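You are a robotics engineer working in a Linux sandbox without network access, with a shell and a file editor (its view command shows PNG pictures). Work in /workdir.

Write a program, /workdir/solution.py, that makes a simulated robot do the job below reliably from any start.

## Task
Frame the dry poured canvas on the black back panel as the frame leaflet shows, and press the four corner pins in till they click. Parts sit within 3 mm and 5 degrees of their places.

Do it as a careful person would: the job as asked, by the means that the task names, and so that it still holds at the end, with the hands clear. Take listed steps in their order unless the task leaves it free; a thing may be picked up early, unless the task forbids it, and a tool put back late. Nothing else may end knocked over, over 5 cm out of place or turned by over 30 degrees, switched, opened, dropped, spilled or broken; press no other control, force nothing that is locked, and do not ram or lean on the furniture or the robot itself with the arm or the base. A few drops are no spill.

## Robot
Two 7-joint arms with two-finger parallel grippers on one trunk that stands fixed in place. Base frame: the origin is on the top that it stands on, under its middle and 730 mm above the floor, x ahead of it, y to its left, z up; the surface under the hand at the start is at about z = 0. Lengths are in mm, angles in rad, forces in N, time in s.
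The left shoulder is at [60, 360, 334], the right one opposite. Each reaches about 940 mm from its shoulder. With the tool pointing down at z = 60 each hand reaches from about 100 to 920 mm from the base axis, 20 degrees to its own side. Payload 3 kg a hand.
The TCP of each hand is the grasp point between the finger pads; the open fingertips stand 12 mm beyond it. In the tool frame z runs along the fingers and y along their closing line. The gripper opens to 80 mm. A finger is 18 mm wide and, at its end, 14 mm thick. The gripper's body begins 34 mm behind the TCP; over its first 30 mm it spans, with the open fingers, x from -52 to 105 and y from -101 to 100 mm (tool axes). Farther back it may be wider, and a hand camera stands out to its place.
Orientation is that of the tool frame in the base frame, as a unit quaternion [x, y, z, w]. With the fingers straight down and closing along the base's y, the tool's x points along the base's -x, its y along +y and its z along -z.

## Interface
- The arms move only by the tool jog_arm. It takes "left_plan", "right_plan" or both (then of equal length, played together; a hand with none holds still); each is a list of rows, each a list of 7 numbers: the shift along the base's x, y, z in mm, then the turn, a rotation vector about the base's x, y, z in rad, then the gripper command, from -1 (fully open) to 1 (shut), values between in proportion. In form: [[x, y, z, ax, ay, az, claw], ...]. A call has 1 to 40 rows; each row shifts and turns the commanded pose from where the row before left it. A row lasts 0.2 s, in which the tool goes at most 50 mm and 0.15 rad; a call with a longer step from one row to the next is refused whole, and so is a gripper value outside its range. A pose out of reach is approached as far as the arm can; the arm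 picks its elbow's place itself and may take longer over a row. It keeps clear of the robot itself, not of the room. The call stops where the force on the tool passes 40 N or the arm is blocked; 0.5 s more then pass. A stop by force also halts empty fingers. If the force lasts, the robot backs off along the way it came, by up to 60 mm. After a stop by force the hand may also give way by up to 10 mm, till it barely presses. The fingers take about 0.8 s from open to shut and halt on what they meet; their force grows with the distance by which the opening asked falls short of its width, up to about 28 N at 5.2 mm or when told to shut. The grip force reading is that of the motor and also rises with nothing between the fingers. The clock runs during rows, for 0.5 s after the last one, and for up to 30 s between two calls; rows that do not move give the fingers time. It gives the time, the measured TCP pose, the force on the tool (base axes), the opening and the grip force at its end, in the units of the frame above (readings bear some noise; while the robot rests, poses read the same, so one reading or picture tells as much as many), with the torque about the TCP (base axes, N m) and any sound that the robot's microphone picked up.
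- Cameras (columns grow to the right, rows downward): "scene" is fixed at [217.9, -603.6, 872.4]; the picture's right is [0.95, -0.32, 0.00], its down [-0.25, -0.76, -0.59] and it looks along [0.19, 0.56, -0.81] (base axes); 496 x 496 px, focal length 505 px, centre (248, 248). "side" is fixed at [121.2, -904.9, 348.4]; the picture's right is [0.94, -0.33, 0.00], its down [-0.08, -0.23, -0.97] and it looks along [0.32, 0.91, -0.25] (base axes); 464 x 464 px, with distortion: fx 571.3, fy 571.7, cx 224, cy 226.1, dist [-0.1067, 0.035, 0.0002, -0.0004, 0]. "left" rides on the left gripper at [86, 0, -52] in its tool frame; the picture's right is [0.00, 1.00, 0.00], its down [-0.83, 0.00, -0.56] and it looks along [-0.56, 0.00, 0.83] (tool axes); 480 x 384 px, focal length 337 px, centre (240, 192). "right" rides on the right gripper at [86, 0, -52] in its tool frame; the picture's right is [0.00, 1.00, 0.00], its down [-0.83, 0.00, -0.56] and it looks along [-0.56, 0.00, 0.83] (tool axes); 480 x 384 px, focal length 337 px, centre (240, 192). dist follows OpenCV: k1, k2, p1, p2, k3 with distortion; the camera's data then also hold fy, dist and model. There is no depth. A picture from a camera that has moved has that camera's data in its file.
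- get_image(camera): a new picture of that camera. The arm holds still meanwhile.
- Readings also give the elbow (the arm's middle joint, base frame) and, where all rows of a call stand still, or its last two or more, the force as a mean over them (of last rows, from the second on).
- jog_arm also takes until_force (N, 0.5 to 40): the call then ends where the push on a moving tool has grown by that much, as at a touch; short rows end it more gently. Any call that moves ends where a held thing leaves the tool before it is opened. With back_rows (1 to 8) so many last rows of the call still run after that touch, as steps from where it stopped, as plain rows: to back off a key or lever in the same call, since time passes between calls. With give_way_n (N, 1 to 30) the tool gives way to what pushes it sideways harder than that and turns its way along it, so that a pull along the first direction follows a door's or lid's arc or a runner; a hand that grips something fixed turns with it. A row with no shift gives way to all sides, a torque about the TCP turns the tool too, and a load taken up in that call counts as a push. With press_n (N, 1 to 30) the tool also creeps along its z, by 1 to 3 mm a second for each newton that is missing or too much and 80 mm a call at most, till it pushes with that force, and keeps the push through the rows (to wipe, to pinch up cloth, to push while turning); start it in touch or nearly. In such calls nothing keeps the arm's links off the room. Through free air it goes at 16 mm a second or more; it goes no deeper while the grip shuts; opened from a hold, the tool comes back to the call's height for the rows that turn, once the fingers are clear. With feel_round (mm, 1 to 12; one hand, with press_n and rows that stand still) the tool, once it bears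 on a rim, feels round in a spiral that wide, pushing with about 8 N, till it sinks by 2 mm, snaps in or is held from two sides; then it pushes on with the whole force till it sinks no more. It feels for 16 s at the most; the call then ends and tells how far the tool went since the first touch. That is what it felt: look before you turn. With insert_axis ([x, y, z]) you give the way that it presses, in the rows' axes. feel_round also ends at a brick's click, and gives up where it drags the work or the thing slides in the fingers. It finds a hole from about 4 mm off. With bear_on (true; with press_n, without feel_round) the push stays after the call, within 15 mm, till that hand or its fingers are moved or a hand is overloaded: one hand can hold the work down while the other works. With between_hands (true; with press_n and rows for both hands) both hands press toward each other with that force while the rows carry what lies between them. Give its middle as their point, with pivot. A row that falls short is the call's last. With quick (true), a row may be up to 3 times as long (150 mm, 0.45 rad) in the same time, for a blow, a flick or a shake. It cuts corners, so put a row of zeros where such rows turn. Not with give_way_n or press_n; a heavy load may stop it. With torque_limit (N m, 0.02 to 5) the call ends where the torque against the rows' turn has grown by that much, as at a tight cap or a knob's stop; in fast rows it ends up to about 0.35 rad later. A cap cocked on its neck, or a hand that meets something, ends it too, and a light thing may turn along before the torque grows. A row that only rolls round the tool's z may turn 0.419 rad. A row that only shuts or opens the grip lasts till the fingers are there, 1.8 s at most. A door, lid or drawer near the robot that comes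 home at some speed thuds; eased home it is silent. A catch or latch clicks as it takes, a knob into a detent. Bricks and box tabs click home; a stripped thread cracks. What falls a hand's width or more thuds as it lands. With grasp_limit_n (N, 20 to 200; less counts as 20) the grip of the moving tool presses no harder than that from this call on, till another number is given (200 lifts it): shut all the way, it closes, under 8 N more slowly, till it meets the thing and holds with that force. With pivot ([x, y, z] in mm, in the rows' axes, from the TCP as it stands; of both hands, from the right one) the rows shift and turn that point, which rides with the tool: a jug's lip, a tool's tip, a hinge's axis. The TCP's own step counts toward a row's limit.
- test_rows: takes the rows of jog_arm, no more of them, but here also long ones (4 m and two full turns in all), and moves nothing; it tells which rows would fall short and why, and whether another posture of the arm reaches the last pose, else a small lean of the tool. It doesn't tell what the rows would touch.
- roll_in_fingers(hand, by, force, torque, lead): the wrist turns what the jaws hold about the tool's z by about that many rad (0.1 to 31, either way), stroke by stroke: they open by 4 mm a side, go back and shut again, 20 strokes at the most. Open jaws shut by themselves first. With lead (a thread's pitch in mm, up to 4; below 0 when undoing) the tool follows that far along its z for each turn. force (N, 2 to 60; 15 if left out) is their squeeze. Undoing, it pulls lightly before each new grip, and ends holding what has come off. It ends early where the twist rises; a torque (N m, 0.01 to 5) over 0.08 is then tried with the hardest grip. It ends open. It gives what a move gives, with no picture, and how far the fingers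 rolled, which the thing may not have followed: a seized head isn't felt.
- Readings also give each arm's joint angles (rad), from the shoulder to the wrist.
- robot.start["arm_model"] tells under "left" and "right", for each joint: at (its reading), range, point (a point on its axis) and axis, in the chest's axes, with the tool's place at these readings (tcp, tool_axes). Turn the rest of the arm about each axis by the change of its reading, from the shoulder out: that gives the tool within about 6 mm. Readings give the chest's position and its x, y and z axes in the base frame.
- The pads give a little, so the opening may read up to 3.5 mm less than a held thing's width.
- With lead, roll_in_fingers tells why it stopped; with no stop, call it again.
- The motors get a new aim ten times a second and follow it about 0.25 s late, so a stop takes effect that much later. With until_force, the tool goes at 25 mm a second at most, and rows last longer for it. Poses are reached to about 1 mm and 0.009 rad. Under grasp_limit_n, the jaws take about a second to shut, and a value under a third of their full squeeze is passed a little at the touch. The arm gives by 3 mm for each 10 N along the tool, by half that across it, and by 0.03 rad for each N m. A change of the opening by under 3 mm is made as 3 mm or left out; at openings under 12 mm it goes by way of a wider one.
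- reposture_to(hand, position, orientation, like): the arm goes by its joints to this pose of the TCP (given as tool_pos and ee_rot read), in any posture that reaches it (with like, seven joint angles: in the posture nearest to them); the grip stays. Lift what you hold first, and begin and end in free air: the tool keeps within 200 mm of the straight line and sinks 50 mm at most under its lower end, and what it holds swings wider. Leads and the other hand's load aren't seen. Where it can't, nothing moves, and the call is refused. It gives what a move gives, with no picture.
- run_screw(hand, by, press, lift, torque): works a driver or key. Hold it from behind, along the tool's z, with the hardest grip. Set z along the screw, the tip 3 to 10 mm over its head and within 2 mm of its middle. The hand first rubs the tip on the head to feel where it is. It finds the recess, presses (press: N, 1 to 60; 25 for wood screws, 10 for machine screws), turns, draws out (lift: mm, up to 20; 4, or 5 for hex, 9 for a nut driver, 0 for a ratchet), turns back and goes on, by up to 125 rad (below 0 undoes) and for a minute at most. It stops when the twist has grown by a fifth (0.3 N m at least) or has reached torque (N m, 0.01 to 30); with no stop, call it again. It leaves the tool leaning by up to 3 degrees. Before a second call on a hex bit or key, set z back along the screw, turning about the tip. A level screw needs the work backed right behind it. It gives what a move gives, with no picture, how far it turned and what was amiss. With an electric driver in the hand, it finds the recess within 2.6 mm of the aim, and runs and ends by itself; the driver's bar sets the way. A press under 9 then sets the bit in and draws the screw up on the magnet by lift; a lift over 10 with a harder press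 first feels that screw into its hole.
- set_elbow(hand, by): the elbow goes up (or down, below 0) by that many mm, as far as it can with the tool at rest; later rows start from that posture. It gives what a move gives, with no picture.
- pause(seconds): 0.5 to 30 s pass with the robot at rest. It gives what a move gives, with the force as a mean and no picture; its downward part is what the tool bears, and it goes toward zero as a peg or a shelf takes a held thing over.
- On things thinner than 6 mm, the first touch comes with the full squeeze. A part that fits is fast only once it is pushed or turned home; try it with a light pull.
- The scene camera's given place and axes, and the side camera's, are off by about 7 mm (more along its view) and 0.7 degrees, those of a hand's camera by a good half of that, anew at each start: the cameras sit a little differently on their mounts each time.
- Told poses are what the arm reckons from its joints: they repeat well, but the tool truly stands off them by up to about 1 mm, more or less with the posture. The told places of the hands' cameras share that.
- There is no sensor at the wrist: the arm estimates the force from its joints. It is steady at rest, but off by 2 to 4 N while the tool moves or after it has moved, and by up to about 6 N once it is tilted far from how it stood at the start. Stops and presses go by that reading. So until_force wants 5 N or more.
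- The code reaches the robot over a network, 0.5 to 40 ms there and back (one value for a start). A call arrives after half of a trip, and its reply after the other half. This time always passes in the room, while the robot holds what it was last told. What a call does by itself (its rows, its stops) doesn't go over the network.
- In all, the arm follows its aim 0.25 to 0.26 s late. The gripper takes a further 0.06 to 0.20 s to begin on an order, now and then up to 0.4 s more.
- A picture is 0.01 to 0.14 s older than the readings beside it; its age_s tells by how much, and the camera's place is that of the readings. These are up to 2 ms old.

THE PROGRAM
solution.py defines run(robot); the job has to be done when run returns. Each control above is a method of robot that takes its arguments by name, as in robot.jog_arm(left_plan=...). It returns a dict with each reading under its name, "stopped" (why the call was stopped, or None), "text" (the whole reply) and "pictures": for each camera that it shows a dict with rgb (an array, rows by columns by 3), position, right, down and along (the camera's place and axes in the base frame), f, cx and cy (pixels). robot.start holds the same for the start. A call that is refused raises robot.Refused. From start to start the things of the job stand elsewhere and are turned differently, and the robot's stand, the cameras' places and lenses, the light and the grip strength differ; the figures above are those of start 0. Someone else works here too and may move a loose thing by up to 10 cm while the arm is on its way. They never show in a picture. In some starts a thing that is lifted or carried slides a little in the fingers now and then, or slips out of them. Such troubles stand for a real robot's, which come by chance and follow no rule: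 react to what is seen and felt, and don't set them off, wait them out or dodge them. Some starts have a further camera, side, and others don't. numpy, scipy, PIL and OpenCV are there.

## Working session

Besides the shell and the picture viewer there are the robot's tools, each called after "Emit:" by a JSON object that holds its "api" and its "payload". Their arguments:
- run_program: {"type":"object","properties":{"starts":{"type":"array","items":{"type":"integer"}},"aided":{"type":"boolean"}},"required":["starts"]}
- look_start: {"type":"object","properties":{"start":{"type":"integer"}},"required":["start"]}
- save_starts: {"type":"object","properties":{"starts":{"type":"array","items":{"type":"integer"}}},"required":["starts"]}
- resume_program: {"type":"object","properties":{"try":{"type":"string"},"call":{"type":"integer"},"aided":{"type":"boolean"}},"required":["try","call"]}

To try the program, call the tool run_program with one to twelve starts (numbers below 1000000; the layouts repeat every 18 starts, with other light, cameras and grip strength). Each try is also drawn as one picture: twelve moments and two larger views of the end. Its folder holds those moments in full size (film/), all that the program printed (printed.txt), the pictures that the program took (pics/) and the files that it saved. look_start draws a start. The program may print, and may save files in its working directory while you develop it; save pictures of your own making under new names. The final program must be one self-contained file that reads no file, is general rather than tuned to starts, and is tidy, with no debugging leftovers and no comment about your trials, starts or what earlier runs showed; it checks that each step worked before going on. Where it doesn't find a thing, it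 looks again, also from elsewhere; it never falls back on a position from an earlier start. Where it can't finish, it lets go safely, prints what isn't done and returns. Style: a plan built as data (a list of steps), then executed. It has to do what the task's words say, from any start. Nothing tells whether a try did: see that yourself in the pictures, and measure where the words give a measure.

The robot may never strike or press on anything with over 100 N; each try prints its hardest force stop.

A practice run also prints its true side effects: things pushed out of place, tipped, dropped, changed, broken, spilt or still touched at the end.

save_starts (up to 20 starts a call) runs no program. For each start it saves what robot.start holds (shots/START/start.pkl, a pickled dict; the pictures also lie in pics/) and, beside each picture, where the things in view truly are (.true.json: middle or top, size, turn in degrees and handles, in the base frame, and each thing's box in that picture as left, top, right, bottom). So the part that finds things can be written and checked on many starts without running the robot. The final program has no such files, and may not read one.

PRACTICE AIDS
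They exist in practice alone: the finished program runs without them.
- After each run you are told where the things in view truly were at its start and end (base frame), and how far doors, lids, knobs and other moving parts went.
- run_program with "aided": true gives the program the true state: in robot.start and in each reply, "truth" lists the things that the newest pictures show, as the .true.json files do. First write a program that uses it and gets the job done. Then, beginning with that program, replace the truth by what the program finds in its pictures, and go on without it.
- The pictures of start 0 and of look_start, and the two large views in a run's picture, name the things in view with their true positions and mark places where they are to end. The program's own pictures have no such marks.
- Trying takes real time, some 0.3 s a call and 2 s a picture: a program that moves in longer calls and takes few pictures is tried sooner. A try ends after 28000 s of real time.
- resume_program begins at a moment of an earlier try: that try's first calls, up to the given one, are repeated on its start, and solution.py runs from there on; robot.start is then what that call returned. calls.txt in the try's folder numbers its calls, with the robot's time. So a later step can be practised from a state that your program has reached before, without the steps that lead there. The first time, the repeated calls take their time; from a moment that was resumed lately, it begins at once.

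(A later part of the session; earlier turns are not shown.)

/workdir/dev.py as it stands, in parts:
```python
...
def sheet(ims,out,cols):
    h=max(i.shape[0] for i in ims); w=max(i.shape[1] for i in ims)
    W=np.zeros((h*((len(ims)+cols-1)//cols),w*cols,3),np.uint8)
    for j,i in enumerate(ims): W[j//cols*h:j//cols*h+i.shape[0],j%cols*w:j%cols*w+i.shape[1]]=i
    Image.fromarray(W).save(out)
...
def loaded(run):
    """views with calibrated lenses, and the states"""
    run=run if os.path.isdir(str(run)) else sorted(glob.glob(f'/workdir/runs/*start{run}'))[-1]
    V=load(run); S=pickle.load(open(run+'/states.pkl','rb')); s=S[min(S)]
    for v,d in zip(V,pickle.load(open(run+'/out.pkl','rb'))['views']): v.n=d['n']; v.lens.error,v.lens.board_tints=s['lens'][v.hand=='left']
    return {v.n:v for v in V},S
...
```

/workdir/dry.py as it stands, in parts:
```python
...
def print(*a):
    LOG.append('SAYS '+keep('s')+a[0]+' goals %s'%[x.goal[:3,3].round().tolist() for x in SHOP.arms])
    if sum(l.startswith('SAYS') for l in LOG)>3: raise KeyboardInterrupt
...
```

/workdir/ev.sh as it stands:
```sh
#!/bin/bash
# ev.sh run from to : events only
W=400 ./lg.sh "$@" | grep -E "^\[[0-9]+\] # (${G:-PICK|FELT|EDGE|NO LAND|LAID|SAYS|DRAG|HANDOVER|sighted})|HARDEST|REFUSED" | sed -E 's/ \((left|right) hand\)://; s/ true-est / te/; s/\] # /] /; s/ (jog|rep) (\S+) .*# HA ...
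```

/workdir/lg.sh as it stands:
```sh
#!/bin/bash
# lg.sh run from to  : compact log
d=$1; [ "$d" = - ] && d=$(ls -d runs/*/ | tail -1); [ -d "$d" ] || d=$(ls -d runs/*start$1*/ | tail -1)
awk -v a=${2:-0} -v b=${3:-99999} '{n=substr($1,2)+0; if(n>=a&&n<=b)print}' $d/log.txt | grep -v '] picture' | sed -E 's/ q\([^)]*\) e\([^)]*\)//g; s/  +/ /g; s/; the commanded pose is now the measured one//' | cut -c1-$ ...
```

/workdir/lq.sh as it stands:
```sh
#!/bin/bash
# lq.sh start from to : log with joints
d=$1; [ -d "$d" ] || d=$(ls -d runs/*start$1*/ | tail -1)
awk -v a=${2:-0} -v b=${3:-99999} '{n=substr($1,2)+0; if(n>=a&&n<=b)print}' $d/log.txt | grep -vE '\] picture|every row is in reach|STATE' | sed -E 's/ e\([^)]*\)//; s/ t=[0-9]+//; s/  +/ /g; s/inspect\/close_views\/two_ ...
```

```bash
cd /workdir && G='sighted|inspect pin|SAYS|DRAG sw|PICK pin' W=170 ./ev.sh 185 62 | cut -c1-150; cat src/d_find.py
```

```text
[63] sighted canvas 0.84 [ 60.9 -279.9 50.7] up 1.00 level 0
[63] sighted upper rail 0.91 [-49.8 338.8 29. ] up 1.00 level 0
[63] sighted lower rail 0.90 [ 39. 277.5 29.5] up 1.00 level 0
[63] sighted lower rail 0.90 [-114.8 187.9 29.2] up 1.00 level 0
[63] sighted upper rail 0.85 [-94.8 126. 29.2] up 1.00 level 0
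[63] sighted spacer 0.85 [ -81.7 -132.6 24.8] up 1.00 level 0
[63] sighted spacer 0.84 [ -59.2 -279.3 24.3] up 1.00 level 0
[63] sighted pin 0.86 [-167.2 -299.6 5.2] up 0.11 level 0
[63] sighted pin 0.86 [-120.7 -162. 17.8] up 0.13 level 0
[63] sighted pin 0.82 [-144.5 72.1 15.2] up 0.30 level 0
[63] sighted pin 0.81 [125. 33.9 20.8] up -0.05 level 0
[201] inspect pin 0.87 [ 0.4 -0.5 -1.2 -0.1 -1.1 0. ] te[-0.5 -0.9 0.3] tilt 83 at [-167.3 -300.9 4.7] misfit 249.2
[201] DRAG sweep [-167.3 -300.9 4.7]
[257] inspect pin 0.00 [ -2.4 0.4 -12.2 2.7 0.5 -0.3] te[ 84.8 -38.8 11.5] tilt 83 at [-205.8 -125.1 5.5] misfit 139.3
[257] sighted pin 0.49 [-113. -160.9 27.4] up 0.22 level 12
[257] sighted pin 0.76 [-106.8 -161.7 30.8] up -0.03 level 45
[257] SAYS Trying again: a pin is not where it was.
[277] inspect pin 0.84 [-0.2 2.1 0.8 -0.5 0.1 -0. ] te[-0.5 -1.5 0.1] tilt 93 at [124.3 36.1 20.9] misfit 78.7
[278] PICK pin [124.3 36.1 20.9] R5.6(l0 k10 d4.0)
[297] SAYS Trying again: the right arm stopped short (stopped the held thing left the tool).
[311] sighted pin 0.81 [122.6 55.3 20.7] up -0.06 level 0
[326] inspect pin 0.86 [-0.2 0.4 -0.2 0.6 -0.3 0. ] te[-0.5 -0.8 0.1] tilt 93 at [122.2 55.5 20.9] misfit 67.5
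[327] PICK pin [122.2 55.5 20.9] R6.5(l0 k20 d4.0)
[565] inspect pin 0.26 [ -2.2 -1.3 -1.2 -12.5 7.7 -14. ] te[-3.2 0.3 -2.1] tilt 83 at [119.8 177.3 19.1] misfit 116.3
[565] sighted pin 0.75 [117.1 178.7 16.7] up 0.12 level 0
[565] SAYS Trying again: a pin is not where it was.
[577] inspect pin 0.81 [-0.2 -0.1 0. 1.7 3. -0.5] te[ 0.1 -0.7 -0.4] tilt 76 at [-144.4 72. 15.4] misfit 81.0
[578] PICK pin [-144.4 72. 15.4] R5.9(l0f k10 d4.0)
[614] inspect pin 0.64 [ 0.1 -0.1 -0.1 1.7 1.5 -15.2] te[-0.5 -0.7 0.7] tilt 83 at [-60. 175.1 17.3] misfit 100.4
[618] PICK pin [-60. 175.1 17.3] L3.3(l52 k0 d0.1)
[628] SAYS Trying again: the left arm stopped short (stopped in row 4 the held thing left the tool).
[642] sighted pin 0.73 [-62.4 172.8 17.9] up 0.07 level 0
[654] inspect pin 0.67 [-0. 0.7 -0. 1.1 -1. -0.1] te[-0.1 -0.7 -0.9] tilt 83 at [-62.4 172. 17.9] misfit 96.9
[655] PICK pin [-62.4 172. 17.9] R3.1(l32 k0 d1.1)
[668] SAYS Trying again: the right arm stopped short (stopped the held thing left the tool).
[681] sighted pin 0.75 [-13.4 194.5 18.1] up 0.08 level 0
[689] inspect pin 0.74 [ 0.7 -0.1 -0.5 1.4 -1.9 -0.1] te[0. 0.3 0.6] tilt 83 at [-13.5 194.2 17.4] misfit 157.3
[690] PICK pin [-13.5 194.2 17.4] L1.2(l39 k0 d0.2)
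[701] reposture_to seat/pass_to/swing REFUSED it found no way there; nothing moved [268. 44. 151.] [ 0.7 0. 0. 2.7 1.1 1. -2.6]
[729] inspect pin 0.72 [-0.8 -0.1 0.3 -0.6 1.3 0.1] te[-0.4 -0.9 -0.5] tilt 83 at [116.9 178.5 17.5] misfit 116.8
[730] PICK pin [116.9 178.5 17.5] L5.2(l0E k0 d4.0)
[740] SAYS Trying again: the left arm stopped short (stopped in row 4 the held thing left the tool).
[752] sighted pin 0.80 [116.3 179.7 18.1] up 0.09 level 0
[761] inspect pin 0.89 [ 1.2 1. 0.7 0.6 -2.2 -0.1] te[-0.4 0. 1.1] tilt 83 at [116.9 178.6 16.9] misfit 116.8
[765] PICK pin [116.9 178.6 16.9] R5.4(l12 k0 d4.0)
[801] inspect pin 0.73 [-0.4 1. 0.1 -0.7 0.7 15.1] te[-0.6 -0.5 0.5] tilt 83 at [ 60.1 176. 17.5] misfit 101.5
[802] PICK pin [ 60.1 176. 17.5] L2.2(l39 k10 d0.3)
[840] inspect pin 0.35 [ -2.1 -1.1 -12.6 -0.7 4.9 -0.1] te[ -3.3 -8.3 -16.3] tilt 83 at [-117.7 -155.4 33.3] misfit 86.3
[840] sighted pin 0.73 [-201.2 -272.6 6. ] up 0.10 level 0
[840] SAYS Trying again: a pin is not where it was.
[850] inspect pin 0.86 [ 0.5 -0.2 1.2 0.1 0.6 -0. ] te[-1.3 -0.9 -0.4] tilt 83 at [-119.7 -162.8 17.4] misfit 95.3
[851] PICK pin [-119.7 -162.8 17.4] L6.5(l0E k0 d4.0)
[881] inspect pin 0.66 [ 0.3 -0.7 -0.2 2.1 -0.1 -0.3] te[-0.2 -0.3 -0.2] tilt 83 at [ 90.7 199.9 17.2] misfit 141.1
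[882] PICK pin [ 90.7 199.9 17.2] L1.5(l39 k0 d0.5)
[929] inspect pin 0.89 [ 1.2 -0.3 0.3 -1.3 -1.4 0.1] te[-0.1 -0.5 1.1] tilt 83 at [-200.7 -272.3 4.9] misfit 237.4
[929] DRAG sweep [-200.7 -272.3 4.9]
[929] DRAG swept False [-200.7 -272.3 4.9]
[929] SAYS Trying again: there is no way to take a pin.


# ---------------------------------------------------------------------------------------------
# Finding things in pictures.
# ---------------------------------------------------------------------------------------------

class Lens:
    """How a hand's camera sits off its told pose, and the tints it gives the wooden board."""

    def __init__(self):
        self.error, self.board_tints = np.eye(4), np.zeros(2)


class Part:
    def __init__(self, shape, T):
        self.shape, self.T, self.seated = shape, T, False

    @property
    def place(self):
        return self.T[:3, 3]

    @property
    def boxes(self):
        return placed(self.T, self.shape.boxes)


LEVEL = (20, 20, 0, 0, 0, 5)
FREE = (8, 8, 8, 12, 12, 12)
SEARCHED = np.array([(-310, 270), (-480, 480)])
SPOTS = lattice((*np.ptp(SEARCHED, axis=1) / 2, 0), 15) + (*SEARCHED.mean(1), 0)


def within(point, ranges):
    return ((ranges[:, 0] < point) & (point < ranges[:, 1])).all()


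def find_panel(view):
    """The bench's frame, roughly, or None if the picture does not show the back panel."""
    guesses = [(PANEL, shift(*T[:2, 3]) @ turn("z", (heading(T[:3, 0]) + 45) % 90 - 45))
               for T in rectangles([view], black, (200, 200), PANEL_TOP, 3, 3)]
    if guesses:
        score, T, _ = best_fit(guesses, [view], (20, 20, 5, 1, 1, 5))
        if score > 0.45:
            return shift(*T[:2, 3]) @ turn("z", heading(T[:3, 0]))
    return None


def calibrate(views, bench):
    """Finds the panel's pose and the cameras' mounting errors together, from views of the panel.
    Gives the bench's frame and how well the worst view bears it out."""
    lenses = list(dict.fromkeys(view.lens for view in views))
    spreads = [(40, 40, 40, 6, 6, 6)] * len(lenses) + [(1e3, 1e3, 0, 0, 0, 100)]
    prior = np.diag(np.concatenate([stiffness(spread) for spread in spreads]))
    for reach in (30, 24, 18, 14, 10, 7, 5, 4, 3, 2, 2, 1.5):
        normal, pull = prior * (reach / 2) ** 2, np.zeros(len(prior))
        for view in views:
            at, slope, misfit, weight, *_ = view.edge_equations(
                SLAB if reach > 6 else PANEL, bench, reach, placed(bench, STOPS))
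            rows, k = np.zeros((len(at), len(prior))), 6 * lenses.index(view.lens)
            rows[:, k:k + 6], rows[:, -6:] = -motion_rows(at, slope, view.camera), motion_rows(at, slope, bench)
            normal += rows.T * weight @ rows
            pull += rows.T @ (weight * misfit)
        steps = np.linalg.solve(normal, pull).reshape(-1, 6)
        for lens, step in zip(lenses, steps):
            lens.error = lens.error @ twist(step)
        bench = bench @ twist(steps[-1])
    wood = apply(bench, [(x, y, BOARD_TOP) for x in (-135, -120, 120, 135) for y in range(-100, 101, 10)])
    for lens in lenses:
        colours = [sampled(view.smooth, view.project(wood)[None])[0][view.shows(wood)]
                   for view in views if view.lens is lens]
        lens.board_tints = np.median(tints(np.concatenate(colours)), 0)
    return bench, min(fit(PANEL, bench, [view], (1, 1, 0, 0, 0, 0.3), placed(bench, STOPS), (2, 1.5))[0]
                      for view in views)


def find_leaflet(views, bench):
    """The leaflet's pose beyond the board, or None."""
    guesses = sorted((bench @ shift(x, y) for x in range(145, 260, 6) for y in range(-160, 161, 7)),
                     key=lambda T: -math.prod(colour_share(LEAFLET, T, views)))
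    score, T, _ = best_fit([(LEAFLET, T) for T in guesses[:8]], views, LEVEL)
    return T if score > 0.4 else None


def moved_to_height(T, eye, z):
    """The pose at height z that looks like T from the eye."""
    return pose(T[:3, :3], eye + (T[:3, 3] - eye) * (z - eye[2]) / (T[2, 3] - eye[2]))


def lying_bars(shapes, top, eye, floor):
    """The ways in which bars may lie if their upper face looks like the rectangle at top."""
    length = shapes[0].size[0]
    outline = apply(top, np.c_[lattice((length / 2, 10), 10), np.zeros(3 * (math.ceil(length / 10) + 1))])
    low, high = np.percentile(floor.under(outline), [15, 85])
    stances = [(high, np.eye(4))]
    if high - low > 4:
        stances += [(low, np.eye(4))] + [((low + high) / 2 + 2, turn("x", 13 * s)) for s in BOTH]
    for shape, (foot, lean) in itertools.product(shapes, stances):
        for roll in (0, 90, -90):
            if roll == 0 or (lean[2, 2] == 1 and shape is shapes[0]):
                height = shape.size[2] if roll == 0 else shape.size[1]
                T = moved_to_height(top, eye, foot + height) @ lean @ shift(z=-height / 2) @ turn("x", roll)
                yield from ((shape, T @ shift(x)) for x in ((-18, 0, 18) if shape is LOWER_RAIL or roll else (0,)))


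def lying_pins(top, eye, floor):
    """The ways in which a pin may lie if it looks like the rectangle at top."""
    floors = floor.under(apply(top, [(-20, 0, 0), (0, 0, 0), (20, 0, 0)]))
    low, high = floors.min(), min(floors.max(), floors.min() + 12)
    stances = [(low + 5, 83)]
    if high - low > 4:
        stances += [(high + 5, 83), (high, 65), (high + 1, 103), (high + 5, 117)]
    for (z, tilt), yaw in itertools.product(stances, (0, 180)):
        yield PIN, moved_to_height(top, eye, z) @ turn("z", yaw) @ turn("y", tilt)


def overlap(a, b):
    """How much of the one part's core lies within the other part."""
    return inside(apply(a.T, a.shape.core), b.boxes, 2).mean()


def settled(guesses, views, boxes, floor):
    """The best fit of the guesses, also tried farther along its length, as (score, part)."""
    _, T, shape = best_fit(guesses, views, FREE, boxes, floor=floor)
    along = 0.5 * np.eye(3)[shape.long_axis] * math.sqrt(shape.size[shape.long_axis])
    guesses = [(shape, T @ shift(*k * along)) for k in range(-3, 4)]
    if shape is PIN:
        guesses += [(PIN, T @ turn("y", 180))]
    score, T, _ = best_fit(guesses, views, FREE, boxes, (5, 3), floor)
    return score, Part(shape, upright(shape, T))


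def upright(shape, T):
    """The same pose of a pin, spun so that its y axis is level and its x axis points down."""
    if shape is not PIN or abs(T[2, 2]) > 0.999:
        return T
    across = unit(np.cross(UP, T[:3, 2]))
    return pose(np.c_[np.cross(across, T[:3, 2]), across, T[:3, 2]], T[:3, 3])


def sighted(shapes, count, views, bench, boxes, floor, known, level):
    """Up to count things in the views that look like these like-coloured shapes, lie about so far
    above the board and are not among the known parts, as (score, part) pairs, best first."""
    shape = shapes[0]
    if shape is PIN:
        ranked = [[(top, view) for top in rectangles([view], brass, (46, 6), 15 + level, 1, count + 3, boxes)] for view in views]
        tops = [top for rank in itertools.zip_longest(*ranked) for top in rank if top]
    else:
        z = 58 if shape is CANVAS else 7 + shape.size[2] + level
        tops = [(top, min(views, key=lambda view: np.linalg.norm(view.eye - top[:3, 3])))
                for top in rectangles(views, shape.colour, shape.size[:2], z, 2, 2 * count + 6, boxes)]
    found = []
    if shape is PIN:
        standing = [fit(PIN, bench @ socket, views, (1, 1, 1, 1, 1, 0), boxes) for socket in SOCKETS]
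        found = distinct([(score, Part(PIN, T)) for score, T in standing], known)
    for top, view in tops:
        sure = [part for score, part in found if score > 0.68]
        if len(sure) >= count:
            break
        if (not within(apply(inverse(bench), top[:3, 3])[:2], SEARCHED)
                or hidden(view.eye, top[None, :3, 3], [b for part in [*sure, *known] for b in part.boxes], 3)[0]):
            continue
        if shape is PIN:
            guesses = lying_pins(top, view.eye, floor)
        elif shape is CANVAS:
            guesses = [(CANVAS, moved_to_height(top, view.eye, z) @ shift(z=-8.5)) for z in (59, 47, 32)]
        else:
            guesses = lying_bars(shapes, top, view.eye, floor)
        spine = apply(top, np.outer(np.linspace(-0.4, 0.4, 7), (shape.size[shape.long_axis], 0, 0)))
        near = sorted(views, key=lambda v: np.linalg.norm(v.eye - top[:3, 3]))
        near = [v for v in near if v.shows(spine).sum() > 2][:3]
        if near:
            found = distinct([*found, settled(list(guesses), near, boxes, floor)], known)
    return found[:count]


def distinct(found, known):
    """The best of those (score, part) pairs that claim the same place."""
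    kept = []
    for score, part in sorted(found, key=lambda f: -f[0]):
        if score > 0.3 and not any(overlap(part, other) > 0.25 for other in [*known, *(p for _, p in kept)]):
            kept.append((score, part))
    return kept
```

```bash
cd /workdir && (./lq.sh 185 283 298; ./lq.sh 185 621 629; ./lq.sh 185 659 669; ./lq.sh 185 734 741) | sed -E 's/ q\([^)]*\)//; s/free_pins\/free_one\///' | cut -c1-140; grep -c "left the tool" runs/0[23]*/log.txt | grep -v ":0"
```

```text
[283] # last_look pin 0.68 [-0. 0.4 -0.8 -0.4 0. 0. ] te[ 0.4 -1.3 0. ] tilt 93
[284] jog take R3 p(491.1 -1.0 44.9) F(-0.7 2.1 0.5) w32.7 
[285] jog take/touch {'until_force': 8} R5 p(491.1 -1.3 30.5) F(-1.0 -0.3 1.8) w32.7 
[286] jog take/set_gap R3 p(491.0 -1.3 31.1) F(-1.8 0.0 3.7) w13.2 
[287] jog take R4 p(490.4 -1.1 42.3) F(-0.8 0.1 -2.7) w13.2 
[288] jog take R4 p(490.3 -0.9 67.0) F(-0.4 0.6 -2.0) w13.2 
[289] # look_at_load pin 0.48 [ 0.2 -0.1 -0.1 0.9 0. 0. ] te[1. 0.2 0.2] tilt 94
[290] test lay_down/within_reach/reaches/verdict right hand would fall short: row 5 (row 5: the arm would meet the robot's body; short by 22
[291] test lay_down/within_reach/reaches/verdict right hand would fall short: row 4 (row 4: the arm would meet the robot's body; short by 35
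[295] test lay_down/within_reach/reaches/verdict right hand would fall short: row 4 (row 4: the arm would meet the robot's body; short by 42
[297] rep lay_down/pass_to/swing R0 p(479.0 19.1 70.8) F(-0.8 0.0 -1.2) w0.0 stopped: the held thing left the tool
[297] # SAYS Trying again: the right arm stopped short (stopped: the held thing left the tool
[298] jog free_pins/recover/set_gap R3 p(479.3 18.8 70.8) F(-0.4 0.4 -1.2) w8.1 
[621] rep take/pass_to/swing L0 p(507.5 191.2 255.6) F(0.1 2.6 0.6) w30.9 
[622] rep take/pass_to/swing L0 p(269.9 124.3 61.7) F(1.2 1.0 0.9) w30.9 
[623] jog take/pass_to L1 p(270.3 124.2 61.9) F(1.2 0.9 0.9) w30.9 
[624] # last_look pin 0.86 [ 0. 1.1 -0.5 -0. -0. -0. ] te[-0.9 0.4 0.7] tilt 83
[625] jog take L3 p(271.3 122.9 45.5) F(0.7 1.4 1.2) w30.9 
[626] jog take/touch {'until_force': 8} L6 p(271.6 123.0 28.6) F(0.0 0.2 3.1) w30.9 
[627] jog take/set_gap L3 p(271.6 123.0 28.7) F(-1.0 0.3 3.3) w13.8 
[628] jog take L4 p(271.0 123.0 41.4) F(0.1 1.0 3.5) w0.0 stopped in row 4: the held thing left the tool
[628] # SAYS Trying again: the left arm stopped short (stopped in row 4: the held thing left the tool
[629] jog recover/set_gap L3 p(271.0 122.9 41.3) F(0.1 0.9 2.5) w8.1 
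[659] jog take/pass_to R1 p(266.1 121.1 60.2) F(-1.3 0.4 0.1) w31.5 
[660] # last_look pin 0.90 [ 0. -0.6 0.2 -0.7 0. 0. ] te[ 0.1 -1.3 -0.9] tilt 83
[661] jog take R3 p(265.3 121.6 45.1) F(-1.0 -1.3 -0.9) w31.5 
[662] jog take/touch {'until_force': 8} R6 p(266.1 120.8 29.2) F(-1.6 -0.6 0.3) w31.5 
[663] jog take/set_gap R3 p(266.0 120.8 29.2) F(-1.8 -0.5 0.3) w13.2 
[664] jog take R3 p(266.2 120.8 41.2) F(-0.6 0.4 -1.1) w13.2 
[665] jog take R4 p(265.8 121.6 66.1) F(-1.9 0.5 -2.9) w13.2 
[666] # look_at_load pin 0.70 [ 0.1 -0.1 -0.5 -0.3 0.3 -0. ] te[-0. -0.6 -0.6] tilt 83
[668] rep seat/pass_to/swing R0 p(316.5 121.0 116.3) F(-1.7 0.9 -0.8) w0.0 stopped: the held thing left the tool
[668] # SAYS Trying again: the right arm stopped short (stopped: the held thing left the tool
[669] jog recover/set_gap R3 p(316.5 121.0 116.2) F(-1.6 1.0 -0.8) w8.1 
[734] jog take/pass_to L1 p(465.7 108.3 61.1) F(0.1 1.4 -1.8) w24.9 
[735] # last_look pin 0.58 [ 0. -0.6 -0.7 0.2 -0. -0. ] te[-0.1 -1.7 -0.4] tilt 83
[736] jog take L3 p(465.3 108.8 45.0) F(2.1 0.8 -0.2) w24.9 
[737] jog take/touch {'until_force': 8} L4 p(465.5 108.8 35.4) F(2.5 2.3 -0.8) w24.9 
[738] jog take/set_gap L3 p(465.5 108.8 35.4) F(2.5 2.1 -0.7) w7.8 
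[739] jog take L4 p(465.2 109.2 46.5) F(3.0 1.9 -1.1) w7.8 
[740] jog take L4 p(465.5 109.3 71.5) F(1.3 -0.3 -0.9) w0.0 stopped in row 4: the held thing left the tool
[740] # SAYS Trying again: the left arm stopped short (stopped in row 4: the held thing left the tool
[741] jog recover/set_gap L3 p(465.4 109.4 71.3) F(1.3 -0.3 -0.9) w8.1 
runs/020_start205/log.txt:1
runs/030_start187/log.txt:2
runs/032_start187/log.txt:2
runs/033_start196/log.txt:4
runs/034_start184/log.txt:2
runs/034_start185/log.txt:8
```

```bash
cd /workdir && rm -f v/a.png && (./lq.sh 192 245 267; ./lq.sh 191 236 242) | sed -E 's/ q\([^)]*\)//; s/free_pins\/free_one\///' | grep -v pass_to | cut -c1-160; cat > /tmp/a.py <<'E'
import sys; sys.path.insert(0,'/workdir')
from dev import *
ims=[]
for run,ns in ((192,(259,266,297)),(191,(230,241,343))):
    V,S=loaded(run)
    for n in ns:
        n=max(k for k in V if k<=n); print(n,V[n].tag)
        ims.append(V[n].rgb[::-1,::-1])
sheet(ims,'v/a.png',3)
E
python3 /tmp/a.py
```

```text
[259] # inspect pin 0.83 [ 0.9 0.7 -0.2 -0.5 -2. 0. ] te[ 0.4 -0.1 -0.6] tilt 83 at [ -10.1 -131. 17.6] misfit 115.7
[259] # DRAG sweep [ -10.1 -131. 17.6]
[259] # DRAG swept False [ -10.1 -131. 17.6]
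[259] # DRAG sweep [ -10.1 -131. 17.6]
[259] # DRAG swept False [ -10.1 -131. 17.6]
[259] # DRAG pin [ -10.1 -131. 17.6] [array([-20., -1.]), array([-45., -3.]), array([-75., -5.])]
[262] jog drag/set_gap R3 p(350.1 -29.2 110.1) F(1.6 0.7 -2.1) w0.0 
[266] # last_look pin 0.00 [0. 0. 0. 0. 0. 0.] te[ 0.4 -0.1 -0.6] tilt 83
[266] # SAYS Trying again: a pin has been moved.
[267] jog free_pins/recover/set_gap R3 p(357.8 -20.8 71.7) F(1.7 1.0 -0.4) w8.0 
[236] jog drag/set_gap L3 p(480.0 401.1 601.3) F(0.0 -0.7 -0.4) w0.0 
[241] # last_look pin 0.00 [0. 0. 0. 0. 0. 0.] te[ 0.5 0.2 -0.2] tilt 83
[241] # SAYS Trying again: a pin has been moved.
[242] jog free_pins/recover/set_gap L3 p(244.8 -128.8 60.7) F(0.6 -0.7 -0.3) w8.0 
259 free_pins/free_one/inspect/close_views/two_views
266 free_pins/free_one/drag/last_look
297 free_pins/free_one/drag/last_look
230 free_pins/free_one/inspect/close_views/two_views
241 free_pins/free_one/drag/last_look
343 free_pins/free_one/inspect/close_views/two_views
```

View /workdir/v/a.png

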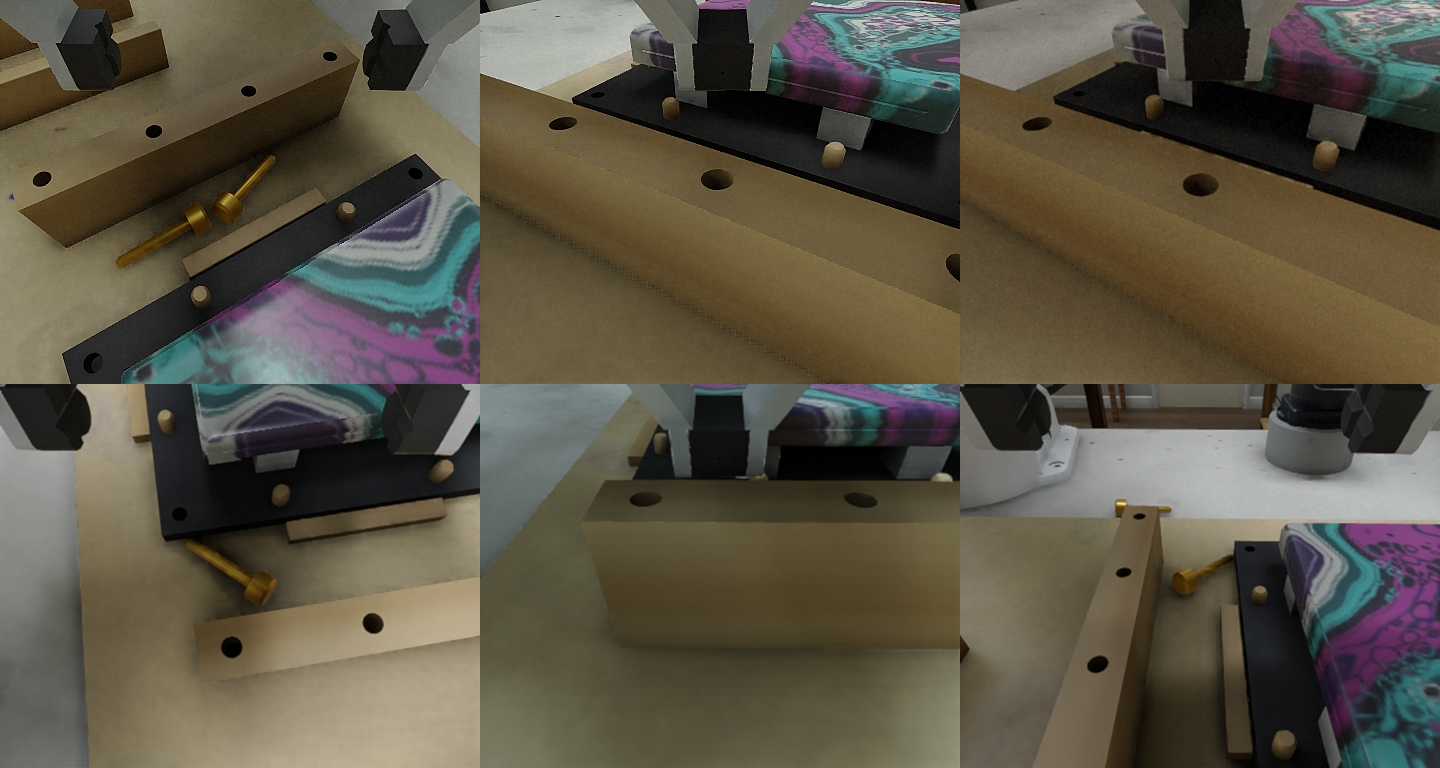

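```bash
cd /workdir && (./lq.sh 184 108 131) | sed -E 's/free_pins\/free_one\///' | cut -c1-170; G='PICK|NO LAND|LAID|SAYS|DRAG|HANDOVER|END|inspect|sighted' ./ev.sh 184 63 | cut -c1-140
```

```text
[109] rep insp/pass_to/swing R0 p(277.1 -294.8 122.0) F(0.1 -1.6 -2.0) w79.9 q(0.2 0.1 -0.0 2.6 0.1 1.3 0.1) 
[110] jog insp/pass_to R1 p(277.0 -295.2 123.3) F(-0.4 -2.5 -2.8) w79.9 q(0.2 0.1 -0.0 2.6 0.1 1.3 0.1) 
[113] rep insp/pass_to/swing R0 p(293.0 -122.9 246.9) F(-1.5 -2.5 -0.2) w79.9 q(0.8 -0.4 -0.0 2.7 -0.1 1.1 -3.3) 
[114] jog insp/pass_to R1 p(291.3 -122.6 247.0) F(-1.7 -2.7 -0.4) w79.9 q(0.8 -0.4 -0.0 2.7 -0.1 1.1 -3.3) 
[115] # inspect spacer 0.93 [-0.8 -0.1 0.2 0.1 -0.2 -0.2] te[ 0.5 -0.4 0.5] tilt 15 at [-159. -244. 20.5] misfit 290.2
[115] # DRAG spacer [-159. -244. 20.5] [array([ 0., 20.]), array([-6., 19.]), array([ 6., -19.])]
[116] rep drag/within_reach/make_way/park/pass_to/swing R0 p(449.1 -218.4 419.9) F(0.5 -0.7 1.1) w79.9 q(0.4 -0.4 -0.0 2.2 -0.0 1.4 -1.7) 
[117] rep drag/within_reach/make_way/park/pass_to/swing R0 p(479.6 -399.5 600.2) F(-1.3 0.2 0.1) w79.9 q(-0.1 -0.4 -0.0 1.7 -0.0 1.7 -0.1) 
[118] jog drag/within_reach/make_way/park/pass_to R1 p(480.5 -400.3 599.7) F(0.0 1.4 -0.5) w79.9 q(-0.1 -0.3 -0.0 1.7 -0.0 1.7 -0.1) 
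[121] jog drag/set_gap L3 p(480.3 399.9 599.7) F(-0.9 0.2 0.1) w0.0 q(-0.1 -0.3 0.0 1.7 0.0 1.7 -0.1) 
[122] rep drag/pass_to/swing L0 p(510.2 -20.0 375.6) F(-0.1 -1.6 1.2) w0.0 q(0.5 0.2 0.0 1.8 0.4 1.3 0.4) 
[123] rep drag/pass_to/swing L0 p(181.4 -260.6 92.9) F(1.3 0.6 1.0) w0.0 q(1.2 0.7 0.0 1.8 0.8 0.9 0.9) 
[124] jog drag/pass_to L1 p(182.1 -260.6 93.1) F(1.8 0.3 1.1) w0.0 q(1.2 0.7 0.0 1.8 0.8 0.9 0.9) 
[125] jog drag/pass_to L1 p(182.7 -260.8 67.9) F(1.3 -0.1 0.8) w0.0 q(1.2 0.7 0.0 1.8 0.8 0.9 0.9) 
[126] # last_look spacer 0.71 [-1.2 0.1 -0. 0. -0. 0.2] te[0.2 0.8 0.4] tilt 15
[127] jog drag L3 p(183.1 -261.8 50.5) F(0.4 -1.0 0.5) w0.0 q(1.2 0.7 0.1 1.8 0.9 0.9 0.9) 
[128] jog drag/touch {'until_force': 6} L6 p(183.1 -262.3 46.4) F(1.1 -2.3 1.9) w0.0 q(1.2 0.8 0.1 1.8 0.9 0.9 0.9) stopped in row 6: TOUCH
[129] jog drag {'press_n': 8} L7 p(183.6 -248.8 44.4) F(2.1 -0.6 -0.4) w0.0 q(1.2 0.7 0.1 1.8 0.9 0.9 0.8) stopped in row 7: the force on the tool passed its limit at 40 
[129] # SAYS Trying again: the left arm stopped short (stopped in row 7: the force on the tool passed its limit at 40 N (the readings are from after the stop)
[130] jog recover/set_gap L3 p(183.6 -248.8 44.2) F(1.8 -0.3 0.2) w8.1 q(1.2 0.7 0.1 1.8 0.9 0.9 0.8) 
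[131] jog recover L3 p(183.5 -248.7 69.3) F(0.6 -0.6 -0.1) w8.1 q(1.2 0.7 0.1 1.8 0.9 0.9 0.8) 
[71] inspect spacer 0.84 [-0.3 -0. 0.2 0.4 0.4 -0. ] te[ 0.4 -0.5 0.9] tilt 0 at [ -59.8 -279.8 24.1] misfit 280.8
[72] PICK spacer [ -59.8 -279.8 24.1] L1.1(o0/p0 k0 d0.1)
[104] inspect spacer 0.81 [ 0.4 0.3 -0.2 -0.6 0. -0.1] te[ 0.7 -0.7 0.7] tilt 0 at [-40.3 0.4 33.3] misfit 0.8
[115] inspect spacer 0.93 [-0.8 -0.1 0.2 0.1 -0.2 -0.2] te[ 0.5 -0.4 0.5] tilt 15 at [-159. -244. 20.5] misfit 290.2
[115] DRAG spacer [-159. -244. 20.5] [array([ 0., 20.]), array([-6., 19.]), array([ 6., -19.])]
[129] SAYS Trying again: the left arm stopped short (stopped in row 7 the force on the tool passed its limit at 40 N (the readings are from 
[144] inspect spacer 0.13 [ 7.6 1.6 -0. 4.2 0.5 0. ] te[-28.9 -6.8 -9.5] tilt 90 at [-162.6 -238.6 19.5] misfit 287.5
[144] sighted spacer 0.88 [-192.1 -244.5 9.3] up -0.01 level 0
[144] SAYS Trying again: a spacer is not where it was.
[154] reposture_to inspect/close_views/two_views/pass_to/swing REFUSED it found no way there; nothing moved [ 224. -273. 123.] [ 1.3 0.6 0. 
[158] inspect spacer 0.89 [-0. -0.5 -0.5 0.2 -0.1 0.3] te[ 0.2 -1. 0.2] tilt 90 at [-191.6 -244.4 9.8] misfit 313.3
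[159] PICK spacer [-191.6 -244.4 9.8] L16.1(o65/p-25 k10 d8.0)
[190] HANDOVER True
[200] LAID [-179.8 226. 13.1]
[210] inspect spacer 0.94 [-0.4 0.2 -0.3 -0. -0. 0.6] te[ 0.3 -0.1 0.8] tilt 0 at [-180.2 224.6 12.2] misfit 266.1
[211] PICK spacer [-180.2 224.6 12.2] R2.6(o-3/p-15 k0 d0.0)
[225] SAYS Trying again: the right arm stopped short (stopped the held thing left the tool).
[236] sighted spacer 0.39 [ -71.8 -366.2 26.8] up -0.13 level 0
[248] sighted spacer 0.31 [-241.6 304.3 66.6] up -0.02 level 12
[248] sighted spacer 0.37 [-302.3 280.8 72.1] up 0.17 level 45
[256] sighted spacer 0.55 [-131.9 243.6 44.8] up -0.25 level 0
[268] inspect spacer 0.27 [ 7.1 -1. 1.8 6.7 -0.8 -0.9] te[ 2.2 -21.8 5. ] tilt 19 at [-134.1 250.4 43. ] misfit 280.1
[268] sighted spacer 0.47 [-255.9 292.4 51.9] up 0.55 level 12
[268] SAYS Trying again: a spacer is not where it was.
[282] sighted spacer 0.54 [-281.4 313.2 39.5] up 0.95 level 12
[282] sighted spacer 0.33 [-84.8 380.6 57.9] up 0.91 level 45
[290] sighted spacer 0.38 [-197. 334.3 19.4] up -0.19 level 0
[290] sighted spacer 0.34 [-126.2 423.6 60.9] up -0.12 level 45
[302] sighted spacer 0.42 [ 183.7 -140.6 23.4] up -0.16 level 0
[302] sighted spacer 0.66 [ 148.6 -152.8 34.3] up 0.28 level 12
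[313] inspect spacer 0.19 [-6.1 2.6 -2.7 7.5 -1.1 -1.1] te[-186.1 159.5 -0.3] tilt 0 at [ 146.5 -159.7 34.3] misfit 209.0
[313] SAYS Trying again: a spacer is not where it was.
[326] sighted spacer 0.39 [194.7 -65.9 49.1] up 0.51 level 12
[334] sighted spacer 0.38 [192.4 -81.4 30.6] up -0.56 level 0
[334] sighted spacer 0.36 [183.8 27.9 26.5] up -0.03 level 12
[342] sighted spacer 0.43 [156.7 -39.1 27.3] up 0.16 level 0
[342] sighted spacer 0.49 [200.4 -77.7 59.9] up -0.37 level 12
[342] sighted spacer 0.41 [156.1 -17.8 21.4] up -0.05 level 45
[363] sighted spacer 0.44 [-148. 227.1 33.5] up 0.99 level 0
[363] sighted spacer 0.43 [-175.3 197.7 23.2] up 0.89 level 12
[363] sighted spacer 0.32 [-111.4 437.4 62.2] up -0.04 level 45
[371] sighted spacer 0.36 [160. 122.4 11.1] up 0.14 level 0
[371] sighted spacer 0.34 [-183.2 133.6 22.6] up 0.99 level 12
[371] sighted spacer 0.37 [-212.1 130.1 21.5] up 0.98 level 45
[389] sighted spacer 0.39 [ 194.7 -121. 39.5] up -0.13 level 45
[397] sighted spacer 0.39 [-135. -286. 28.] up 0.91 level 0
[397] sighted spacer 0.37 [-171.5 -16.3 56.6] up -0.47 level 45
[408] sighted spacer 0.34 [175.3 138.4 17.2] up -0.62 level 0
[408] sighted spacer 0.39 [145.1 254.6 38.4] up 0.37 level 45
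[421] sighted spacer 0.33 [ -37.5 -397.4 12.1] up -0.15 level 0
[421] sighted spacer 0.48 [ -53.3 -411.1 55.4] up 0.19 level 12
[421] sighted spacer 0.56 [ -31. -408.5 61.8] up 0.23 level 45
[434] inspect spacer 0.10 [11.8 -3.9 3.6 11.8 -4. -1.8] te[-19.3 404.6 -33.4] tilt 0 at [ -20. -404.8 67.4] misfit 486.6
[434] SAYS Trying again: a spacer is not where it was.
[445] sighted spacer 0.39 [ 159.8 -301.5 67.3] up 0.03 level 45
[453] sighted spacer 0.37 [ 226.3 -256.8 14.5] up -0.40 level 0
[463] sighted spacer 0.55 [ -6.5 -402.9 18. ] up -0.40 level 0
[471] inspect spacer 0.09 [-4.9 3.5 -1.8 6.7 0.8 -1.7] te[-28. 402.4 12. ] tilt 0 at [ -11.3 -402.7 22. ] misfit 484.2
[471] sighted spacer 0.36 [-132. -370.5 38.5] up 0.72 level 0
[471] sighted spacer 0.34 [ -73.6 -392.8 9.6] up 0.02 level 12
[471] SAYS Trying again: a spacer is not where it was.
[481] sighted spacer 0.38 [ -19.7 -399.3 10.3] up -0.06 level 0
[481] sighted spacer 0.39 [-154.7 -231.3 21.6] up 0.86 level 12
[481] sighted spacer 0.33 [-156.7 -301.2 20.5] up 0.89 level 45
[489] sighted spacer 0.43 [ -10.1 -398.4 19.9] up -0.26 level 0
[489] sighted spacer 0.34 [ 201.7 -246.5 54.1] up -0.65 level 12
[489] sighted spacer 0.31 [ 200.9 -266.2 55.5] up -0.48 level 45
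[500] sighted spacer 0.67 [ 80.2 -166.6 78.8] up -0.55 level 45
[511] inspect spacer 0.01 [19.2 -2.9 1.6 4.9 -0.7 1.8] te[-117.1 147.2 -43.4] tilt 0 at [ 77.5 -147.4 77.4] misfit 174.4
[511] sighted spacer 0.37 [ 169.1 -233.4 79.4] up 0.99 level 0
[511] sighted spacer 0.31 [ 234. -227.9 83.9] up 0.76 level 12
[511] sighted spacer 0.37 [ 271.5 -229.5 79.3] up -0.14 level 45
[511] SAYS Trying again: a spacer is not where it was.
[511] END cpu 630 real 1422
```

```bash
cd /workdir && G='PICK|NO LAND|LAID|SAYS|FELT|EDGE|inspect|sighted|look_at_load upper' ./ev.sh 191 420 | cut -c1-150 | grep -v "look_at_load upper rail 0.[4-9]"
```

```text
[423] inspect lower rail 0.90 [ 0.5 0.4 0.3 0.6 -0.1 0.1] te[ 0.2 -0.6 0.2] tilt 0 at [ -0.1 165.6 28.8] misfit 276.0
[424] PICK lower rail [ -0.1 165.6 28.8] L1.4(o-3/p-18 k0 d0.6)
[444] FELT lower rail True [] end [0. 0.7 2.7] depth 3.0
[458] inspect lower rail 0.91 [ 1.6 0.8 -0.2 -0.3 0.1 -0.3] te[ 1.1 -0.4 0.2] tilt 0 at [89.2 1.6 37.8] misfit 2.2
[470] inspect lower rail 0.88 [ 2.6 -0.9 -0.3 0.6 0. 0.5] te[0.3 0. 0.3] tilt 0 at [ 32.6 274.1 28.7] misfit 384.8
[471] PICK lower rail [ 32.6 274.1 28.7] R1.9(o-24/p0 k0 d0.7)
[491] FELT lower rail True [] end [-0.2 -0.1 3.4] depth 3.0
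[506] inspect lower rail 0.92 [ 0.4 -0.2 -0.6 0.1 -0.1 -0.5] te[0.1 0.5 0.6] tilt 0 at [-89.8 0.4 37.4] misfit 1.2
[517] inspect upper rail 0.93 [ 0.6 0.3 0.2 -0.2 -0. -0. ] te[ 0.3 -0.4 0.3] tilt 0 at [ -0.3 223.5 28.7] misfit 134.0
[518] PICK upper rail [ -0.3 223.5 28.7] L1.4(o20/p-18 k0 d0.3)
[536] EDGE None
[538] look_at_load upper rail 0.30 [ 0.5 -1.4 0.2 -0.6 -3.1 0.7] te[ 2.3 0.7 -2.5] tilt 15
[538] NO LANDING
[547] LAID [-29.5 174.5 28.6]
[555] inspect upper rail 0.94 [ 0.9 0.1 -0.3 0.2 0. -0. ] te[ 0.1 -1.1 0.3] tilt 0 at [-29.1 175.1 28.7] misfit 90.4
[556] PICK upper rail [-29.1 175.1 28.7] L1.4(o20/p-18 k0 d0.3)
[574] EDGE None
[576] look_at_load upper rail 0.28 [ 1.2 -0.6 -1.2 -1.2 -4. 0.2] te[ 1.5 -0.4 -0.6] tilt 15
[581] look_at_load upper rail 0.13 [-0. -0.3 0.5 0.2 -0.6 0.2] te[ 2.8 -0.8 -2.3] tilt 13
[585] EDGE None
[587] look_at_load upper rail 0.21 [ 1. 1.1 -1.2 0. -2.8 -0.8] te[ 1.8 -1.3 -0.4] tilt 15
[587] SAYS Trying again: a upper rail does not go into its seat.
[594] look_at_load upper rail 0.21 [ 0.1 -1.1 1.3 0. -2.7 0.7] te[ 2.3 0.4 -3.7] tilt 6
[598] LAID [ 29.1 249.9 28.8]
[606] inspect upper rail 0.94 [-0.6 0. -0.4 -0.5 0.1 0.1] te[ 0.6 -0.9 0.4] tilt 0 at [ 29.4 250. 28.6] misfit 163.4
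[607] PICK upper rail [ 29.4 250. 28.6] L1.5(o56/p-10 k0 d0.3)
[625] EDGE None
[635] EDGE None
[637] SAYS Trying again: a upper rail does not go into its seat.
[648] LAID [-29.5 174.4 29. ]
[660] inspect upper rail 0.93 [ 1.8 -1.4 -0.6 0.2 -0. 0.3] te[0.2 0.4 0.6] tilt 0 at [-28.2 173.6 28.4] misfit 89.3
[661] PICK upper rail [-28.2 173.6 28.4] R1.4(o24/p0 k0 d0.5)
[665] SAYS Trying again: a upper rail has been moved.
[680] sighted upper rail 0.92 [-28.5 173.9 28.8] up 1.00 level 0
[691] inspect upper rail 0.93 [ 0.5 -0.3 -0.5 0.1 -0. 0. ] te[0. 0.4 0.7] tilt 0 at [-28. 173.6 28.3] misfit 89.2
[692] PICK upper rail [-28. 173.6 28.3] R1.5(o-27/p-10 k0 d0.4)
[712] EDGE None
[726] EDGE [ 0.4 -0. 0. ]
[728] FELT upper rail True [] end [0.2 0.7 4. ] depth 3.0
[741] inspect upper rail 0.93 [ 0.4 0.2 -1. 0. -0.2 0.5] te[-0.2 0.9 1. ] tilt 0 at [ 0.4 90.2 37. ] misfit 1.6
[749] inspect upper rail 0.94 [ 1.2 -0.9 -0.3 -0.9 0.1 0.1] te[-0.6 0.6 0.8] tilt 0 at [ 0.4 338.5 28.2] misfit 248.9
[750] PICK upper rail [ 0.4 338.5 28.2] R2.0(o-27/p-10 k0 d0.4)
[769] EDGE None
[779] EDGE None
[781] SAYS Trying again: a upper rail does not go into its seat.
[793] LAID [-30.4 174.9 28.2]
[801] inspect upper rail 0.93 [ 0.3 0.2 -0.5 0. 0.1 -0.4] te[-0.7 0.2 0.5] tilt 0 at [-30.3 174.8 28.5] misfit 91.2
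[802] PICK upper rail [-30.3 174.8 28.5] R1.5(o27/p15 k0 d0.3)
[821] EDGE None
[835] EDGE [ 2.7 -0. 0. ]
[837] FELT upper rail True [] end [-0. -0.3 3.7] depth 3.0
[850] inspect upper rail 0.89 [-2.2 -1.4 -0.5 -3. 0.1 0.6] te[ 0.2 -0.3 0.5] tilt 0 at [ 2.2 -88.6 37.5] misfit 4.0
[862] inspect pin 0.83 [ 0.7 -2.6 -0. -8.6 5.6 111.7] te[-0.4 2.8 1.3] tilt 0 at [ 75.9 -160.6 38.7] misfit 75.1
[866] PICK pin [ 75.9 -160.6 38.7] R1.1(l80 k0 d0.0)
[901] FELT pin True [39.0, 38.6, 38.0, 37.0] end [ 1.3 -2. 30. ] depth 30.0
[924] inspect pin 0.10 [ -1. -0.7 -0.7 6.2 1.9 -15.6] te[-6. 0.4 -0.1] tilt 83 at [119. 175.8 18.1] misfit 114.5
[924] sighted pin 0.84 [112.5 176.6 17.5] up 0.11 level 0
[924] SAYS Trying again: a pin is not where it was.
```

```bash
cd /workdir && (./lq.sh 191 530 538; ./lq.sh 191 620 626; ./lq.sh 191 706 729; ./lq.sh 191 764 770) | sed -E 's/ q\([^)]*\)//; s/free_pins\/free_one\///; s/seat\/lower_bar\///' | grep -v pass_to| cut -c1-150; for r in 181 185 192; do G='EDGE|FELT' ./ev.sh $r; done
```

```text
[533] # look_at_load upper rail 0.72 [-0.4 0. 0.7 0.3 0.3 0.1] te[ 1.4 -0.7 -0.3] tilt 11
[535] jog edge_in L3 p(328.3 95.1 92.7) F(1.2 -0.5 0.1) w19.8 
[536] jog edge_in/touch {'until_force': 8} L6 p(329.1 94.8 83.9) F(1.0 -0.4 1.5) w19.8 stopped in row 6: TOUCH
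[536] # EDGE None
[536] # LOWERED False drop 4.2
[537] jog seat L6 p(328.8 94.8 99.5) F(0.5 0.9 0.2) w19.8 
[538] # look_at_load upper rail 0.30 [ 0.5 -1.4 0.2 -0.6 -3.1 0.7] te[ 2.3 0.7 -2.5] tilt 15
[538] # NO LANDING
[622] # look_at_load upper rail 0.82 [ 0.3 0. -0.8 0.2 -0.5 0. ] te[ 1.7 -0.3 1.5] tilt 11
[624] jog edge_in L3 p(363.8 95.2 95.6) F(0.7 0.2 1.6) w19.8 
[625] jog edge_in/touch {'until_force': 8} L7 p(363.7 95.4 91.1) F(1.4 -0.2 1.9) w19.8 stopped in row 4: TOUCH
[625] # EDGE None
[625] # LOWERED False drop 2.0
[626] jog seat L6 p(363.9 94.8 106.9) F(1.2 -0.3 0.2) w19.8 
[708] # look_at_load upper rail 0.46 [-0.2 -0.3 0.1 0.3 0.3 0.1] te[-0. 0.7 0.2] tilt 11
[710] jog edge_in R3 p(275.4 -98.4 93.5) F(-0.7 -1.0 0.3) w19.8 
[711] jog edge_in/touch {'until_force': 8} R7 p(276.0 -98.1 83.0) F(0.3 1.1 4.5) w19.8 
[712] jog edge_in/touch {'until_force': 7} R28 p(285.6 -98.4 81.8) F(-4.0 -0.2 0.6) w19.8 
[712] # EDGE None
[712] # LOWERED False drop 3.4
[713] jog seat R6 p(286.2 -98.4 95.8) F(-0.7 -1.1 -1.6) w19.8 
[714] # look_at_load upper rail 0.44 [-1.5 -0.1 -1.7 0.2 4.2 -0.3] te[0.3 0.5 0.7] tilt 14
[721] # look_at_load upper rail 0.46 [-1.5 0.3 -3. -0.3 5.4 -0.3] te[-0.7 0.4 1.5] tilt 14
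[723] jog edge_in R3 p(274.8 95.6 94.0) F(-0.9 -0.8 -0.3) w19.8 
[724] jog edge_in/touch {'until_force': 8} R7 p(274.4 95.8 80.9) F(-1.1 -0.5 0.0) w19.8 
[725] jog edge_in/touch {'until_force': 7} R28 p(280.6 96.3 81.9) F(-3.4 0.0 -0.8) w19.8 stopped in row 23: TOUCH
[726] jog edge_in/touch {'until_force': 9} R6 p(277.5 95.4 73.2) F(-2.2 -0.7 -0.2) w19.8 
[726] # EDGE [ 0.4 -0. 0. ]
[727] jog feel_in/feel_in R2 p(276.4 95.5 72.8) F(-0.7 -0.6 -0.8) w19.8 
[728] jog feel_in/feel_in/touch {'until_force': 9} R8 p(276.4 96.4 65.1) F(-0.8 1.6 1.8) w19.8 
[728] # FELT upper rail True [] end [0.2 0.7 4. ] depth 3.0
[729] jog touch {'until_force': 9} R2 p(276.1 96.2 63.7) F(-1.0 1.3 2.1) w19.8 
[766] # look_at_load upper rail 0.47 [-0.1 -0.1 -0.1 0.1 0.3 0.1] te[-1.2 0.5 0.5] tilt 10
[768] jog edge_in R3 p(275.0 -98.4 93.2) F(-1.2 -0.5 0.3) w19.8 
[769] jog edge_in/touch {'until_force': 8} R7 p(275.6 -98.2 83.8) F(0.5 -0.5 0.2) w19.8 stopped in row 7: TOUCH
[769] # EDGE None
[769] # LOWERED False drop 3.3
[770] jog seat R6 p(274.5 -98.1 98.4) F(-1.5 -0.3 -2.1) w19.8 
[100] FELT spacer True [9.7, 9.5, 9.5] end [-0.9 0.5 2.8] depth 3.0
[153] FELT spacer True [8.8, 8.9, 9.0] end [ 0.7 -1.8 3.1] depth 3.0
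[381] FELT lower rail True [] end [0.1 0.9 4. ] depth 3.0
[422] FELT lower rail True [] end [1. 0.4 3.6] depth 3.0
[465] EDGE [-3.5 -0. 0. ]
[485] FELT upper rail False [14.2, 14.4, 14.3, 14.0, 14.3, 14.0, 14.4, 14.3, 13.8, 14.3] end [ 0.9 -2. 14.3] depth 3.8
[497] EDGE [1.4 0. 0. ]
[499] FELT upper rail True [] end [0.5 0. 5.6] depth 3.0
[542] EDGE [-1.3 -0. 0. ]
[544] FELT upper rail True [] end [-0.4 -0.1 4.2] depth 3.1
[584] reposture_to seat/pass_to/swing REFUSED it found no way there; nothing moved [ 447. -150. 127.] [ 0.2 0.3 0. 2.4 1. 1.1 -2.6]
[591] FELT pin True [] end [ 0.4 -0.6 30.3] depth 30.0
[669] FELT pin True [] end [ 0.2 -0.2 29.8] depth 30.0
[786] reposture_to seat/pass_to/swing REFUSED it found no way there; nothing moved [271. 42. 151.] [ 0.7 0.1 0. 2.6 0.9 1.1 -2.6]
[795] FELT pin True [] end [-0.8 -0.1 29.7] depth 30.0
[881] FELT pin True [] end [-0.3 -0.6 30.2] depth 30.0
[94] FELT spacer True [] end [ 0.9 -0.1 3.6] depth 3.0
[134] FELT spacer True [] end [-0.2 0.1 3.4] depth 3.0
[393] FELT lower rail True [6.7] end [-0.2 -0.4 4. ] depth 3.7
[442] FELT lower rail True [10.0, 9.5, 9.8, 9.9] end [-1.5 -0.1 3.4] depth 3.6
[493] EDGE [-1.6 0. 0. ]
[495] FELT upper rail True [] end [ 0.1 -1. 5.1] depth 3.0
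[542] EDGE [ 0.7 -0. 0. ]
[544] FELT upper rail True [] end [ 0.5 -1. 2.6] depth 3.0
[701] reposture_to seat/pass_to/swing REFUSED it found no way there; nothing moved [268. 44. 151.] [ 0.7 0. 0. 2.7 1.1 1. -2.6]
[710] FELT pin True [] end [ 0.2 -0.5 29.7] depth 30.0
[821] FELT pin True [] end [-0.2 -0.3 30.5] depth 30.0
[903] FELT pin True [] end [-0.3 -0.6 29.7] depth 30.0
[98] FELT spacer True [8.5] end [0.5 0.6 3.2] depth 3.0
[191] FELT spacer True [] end [-0.4 0.4 5.6] depth 3.0
```

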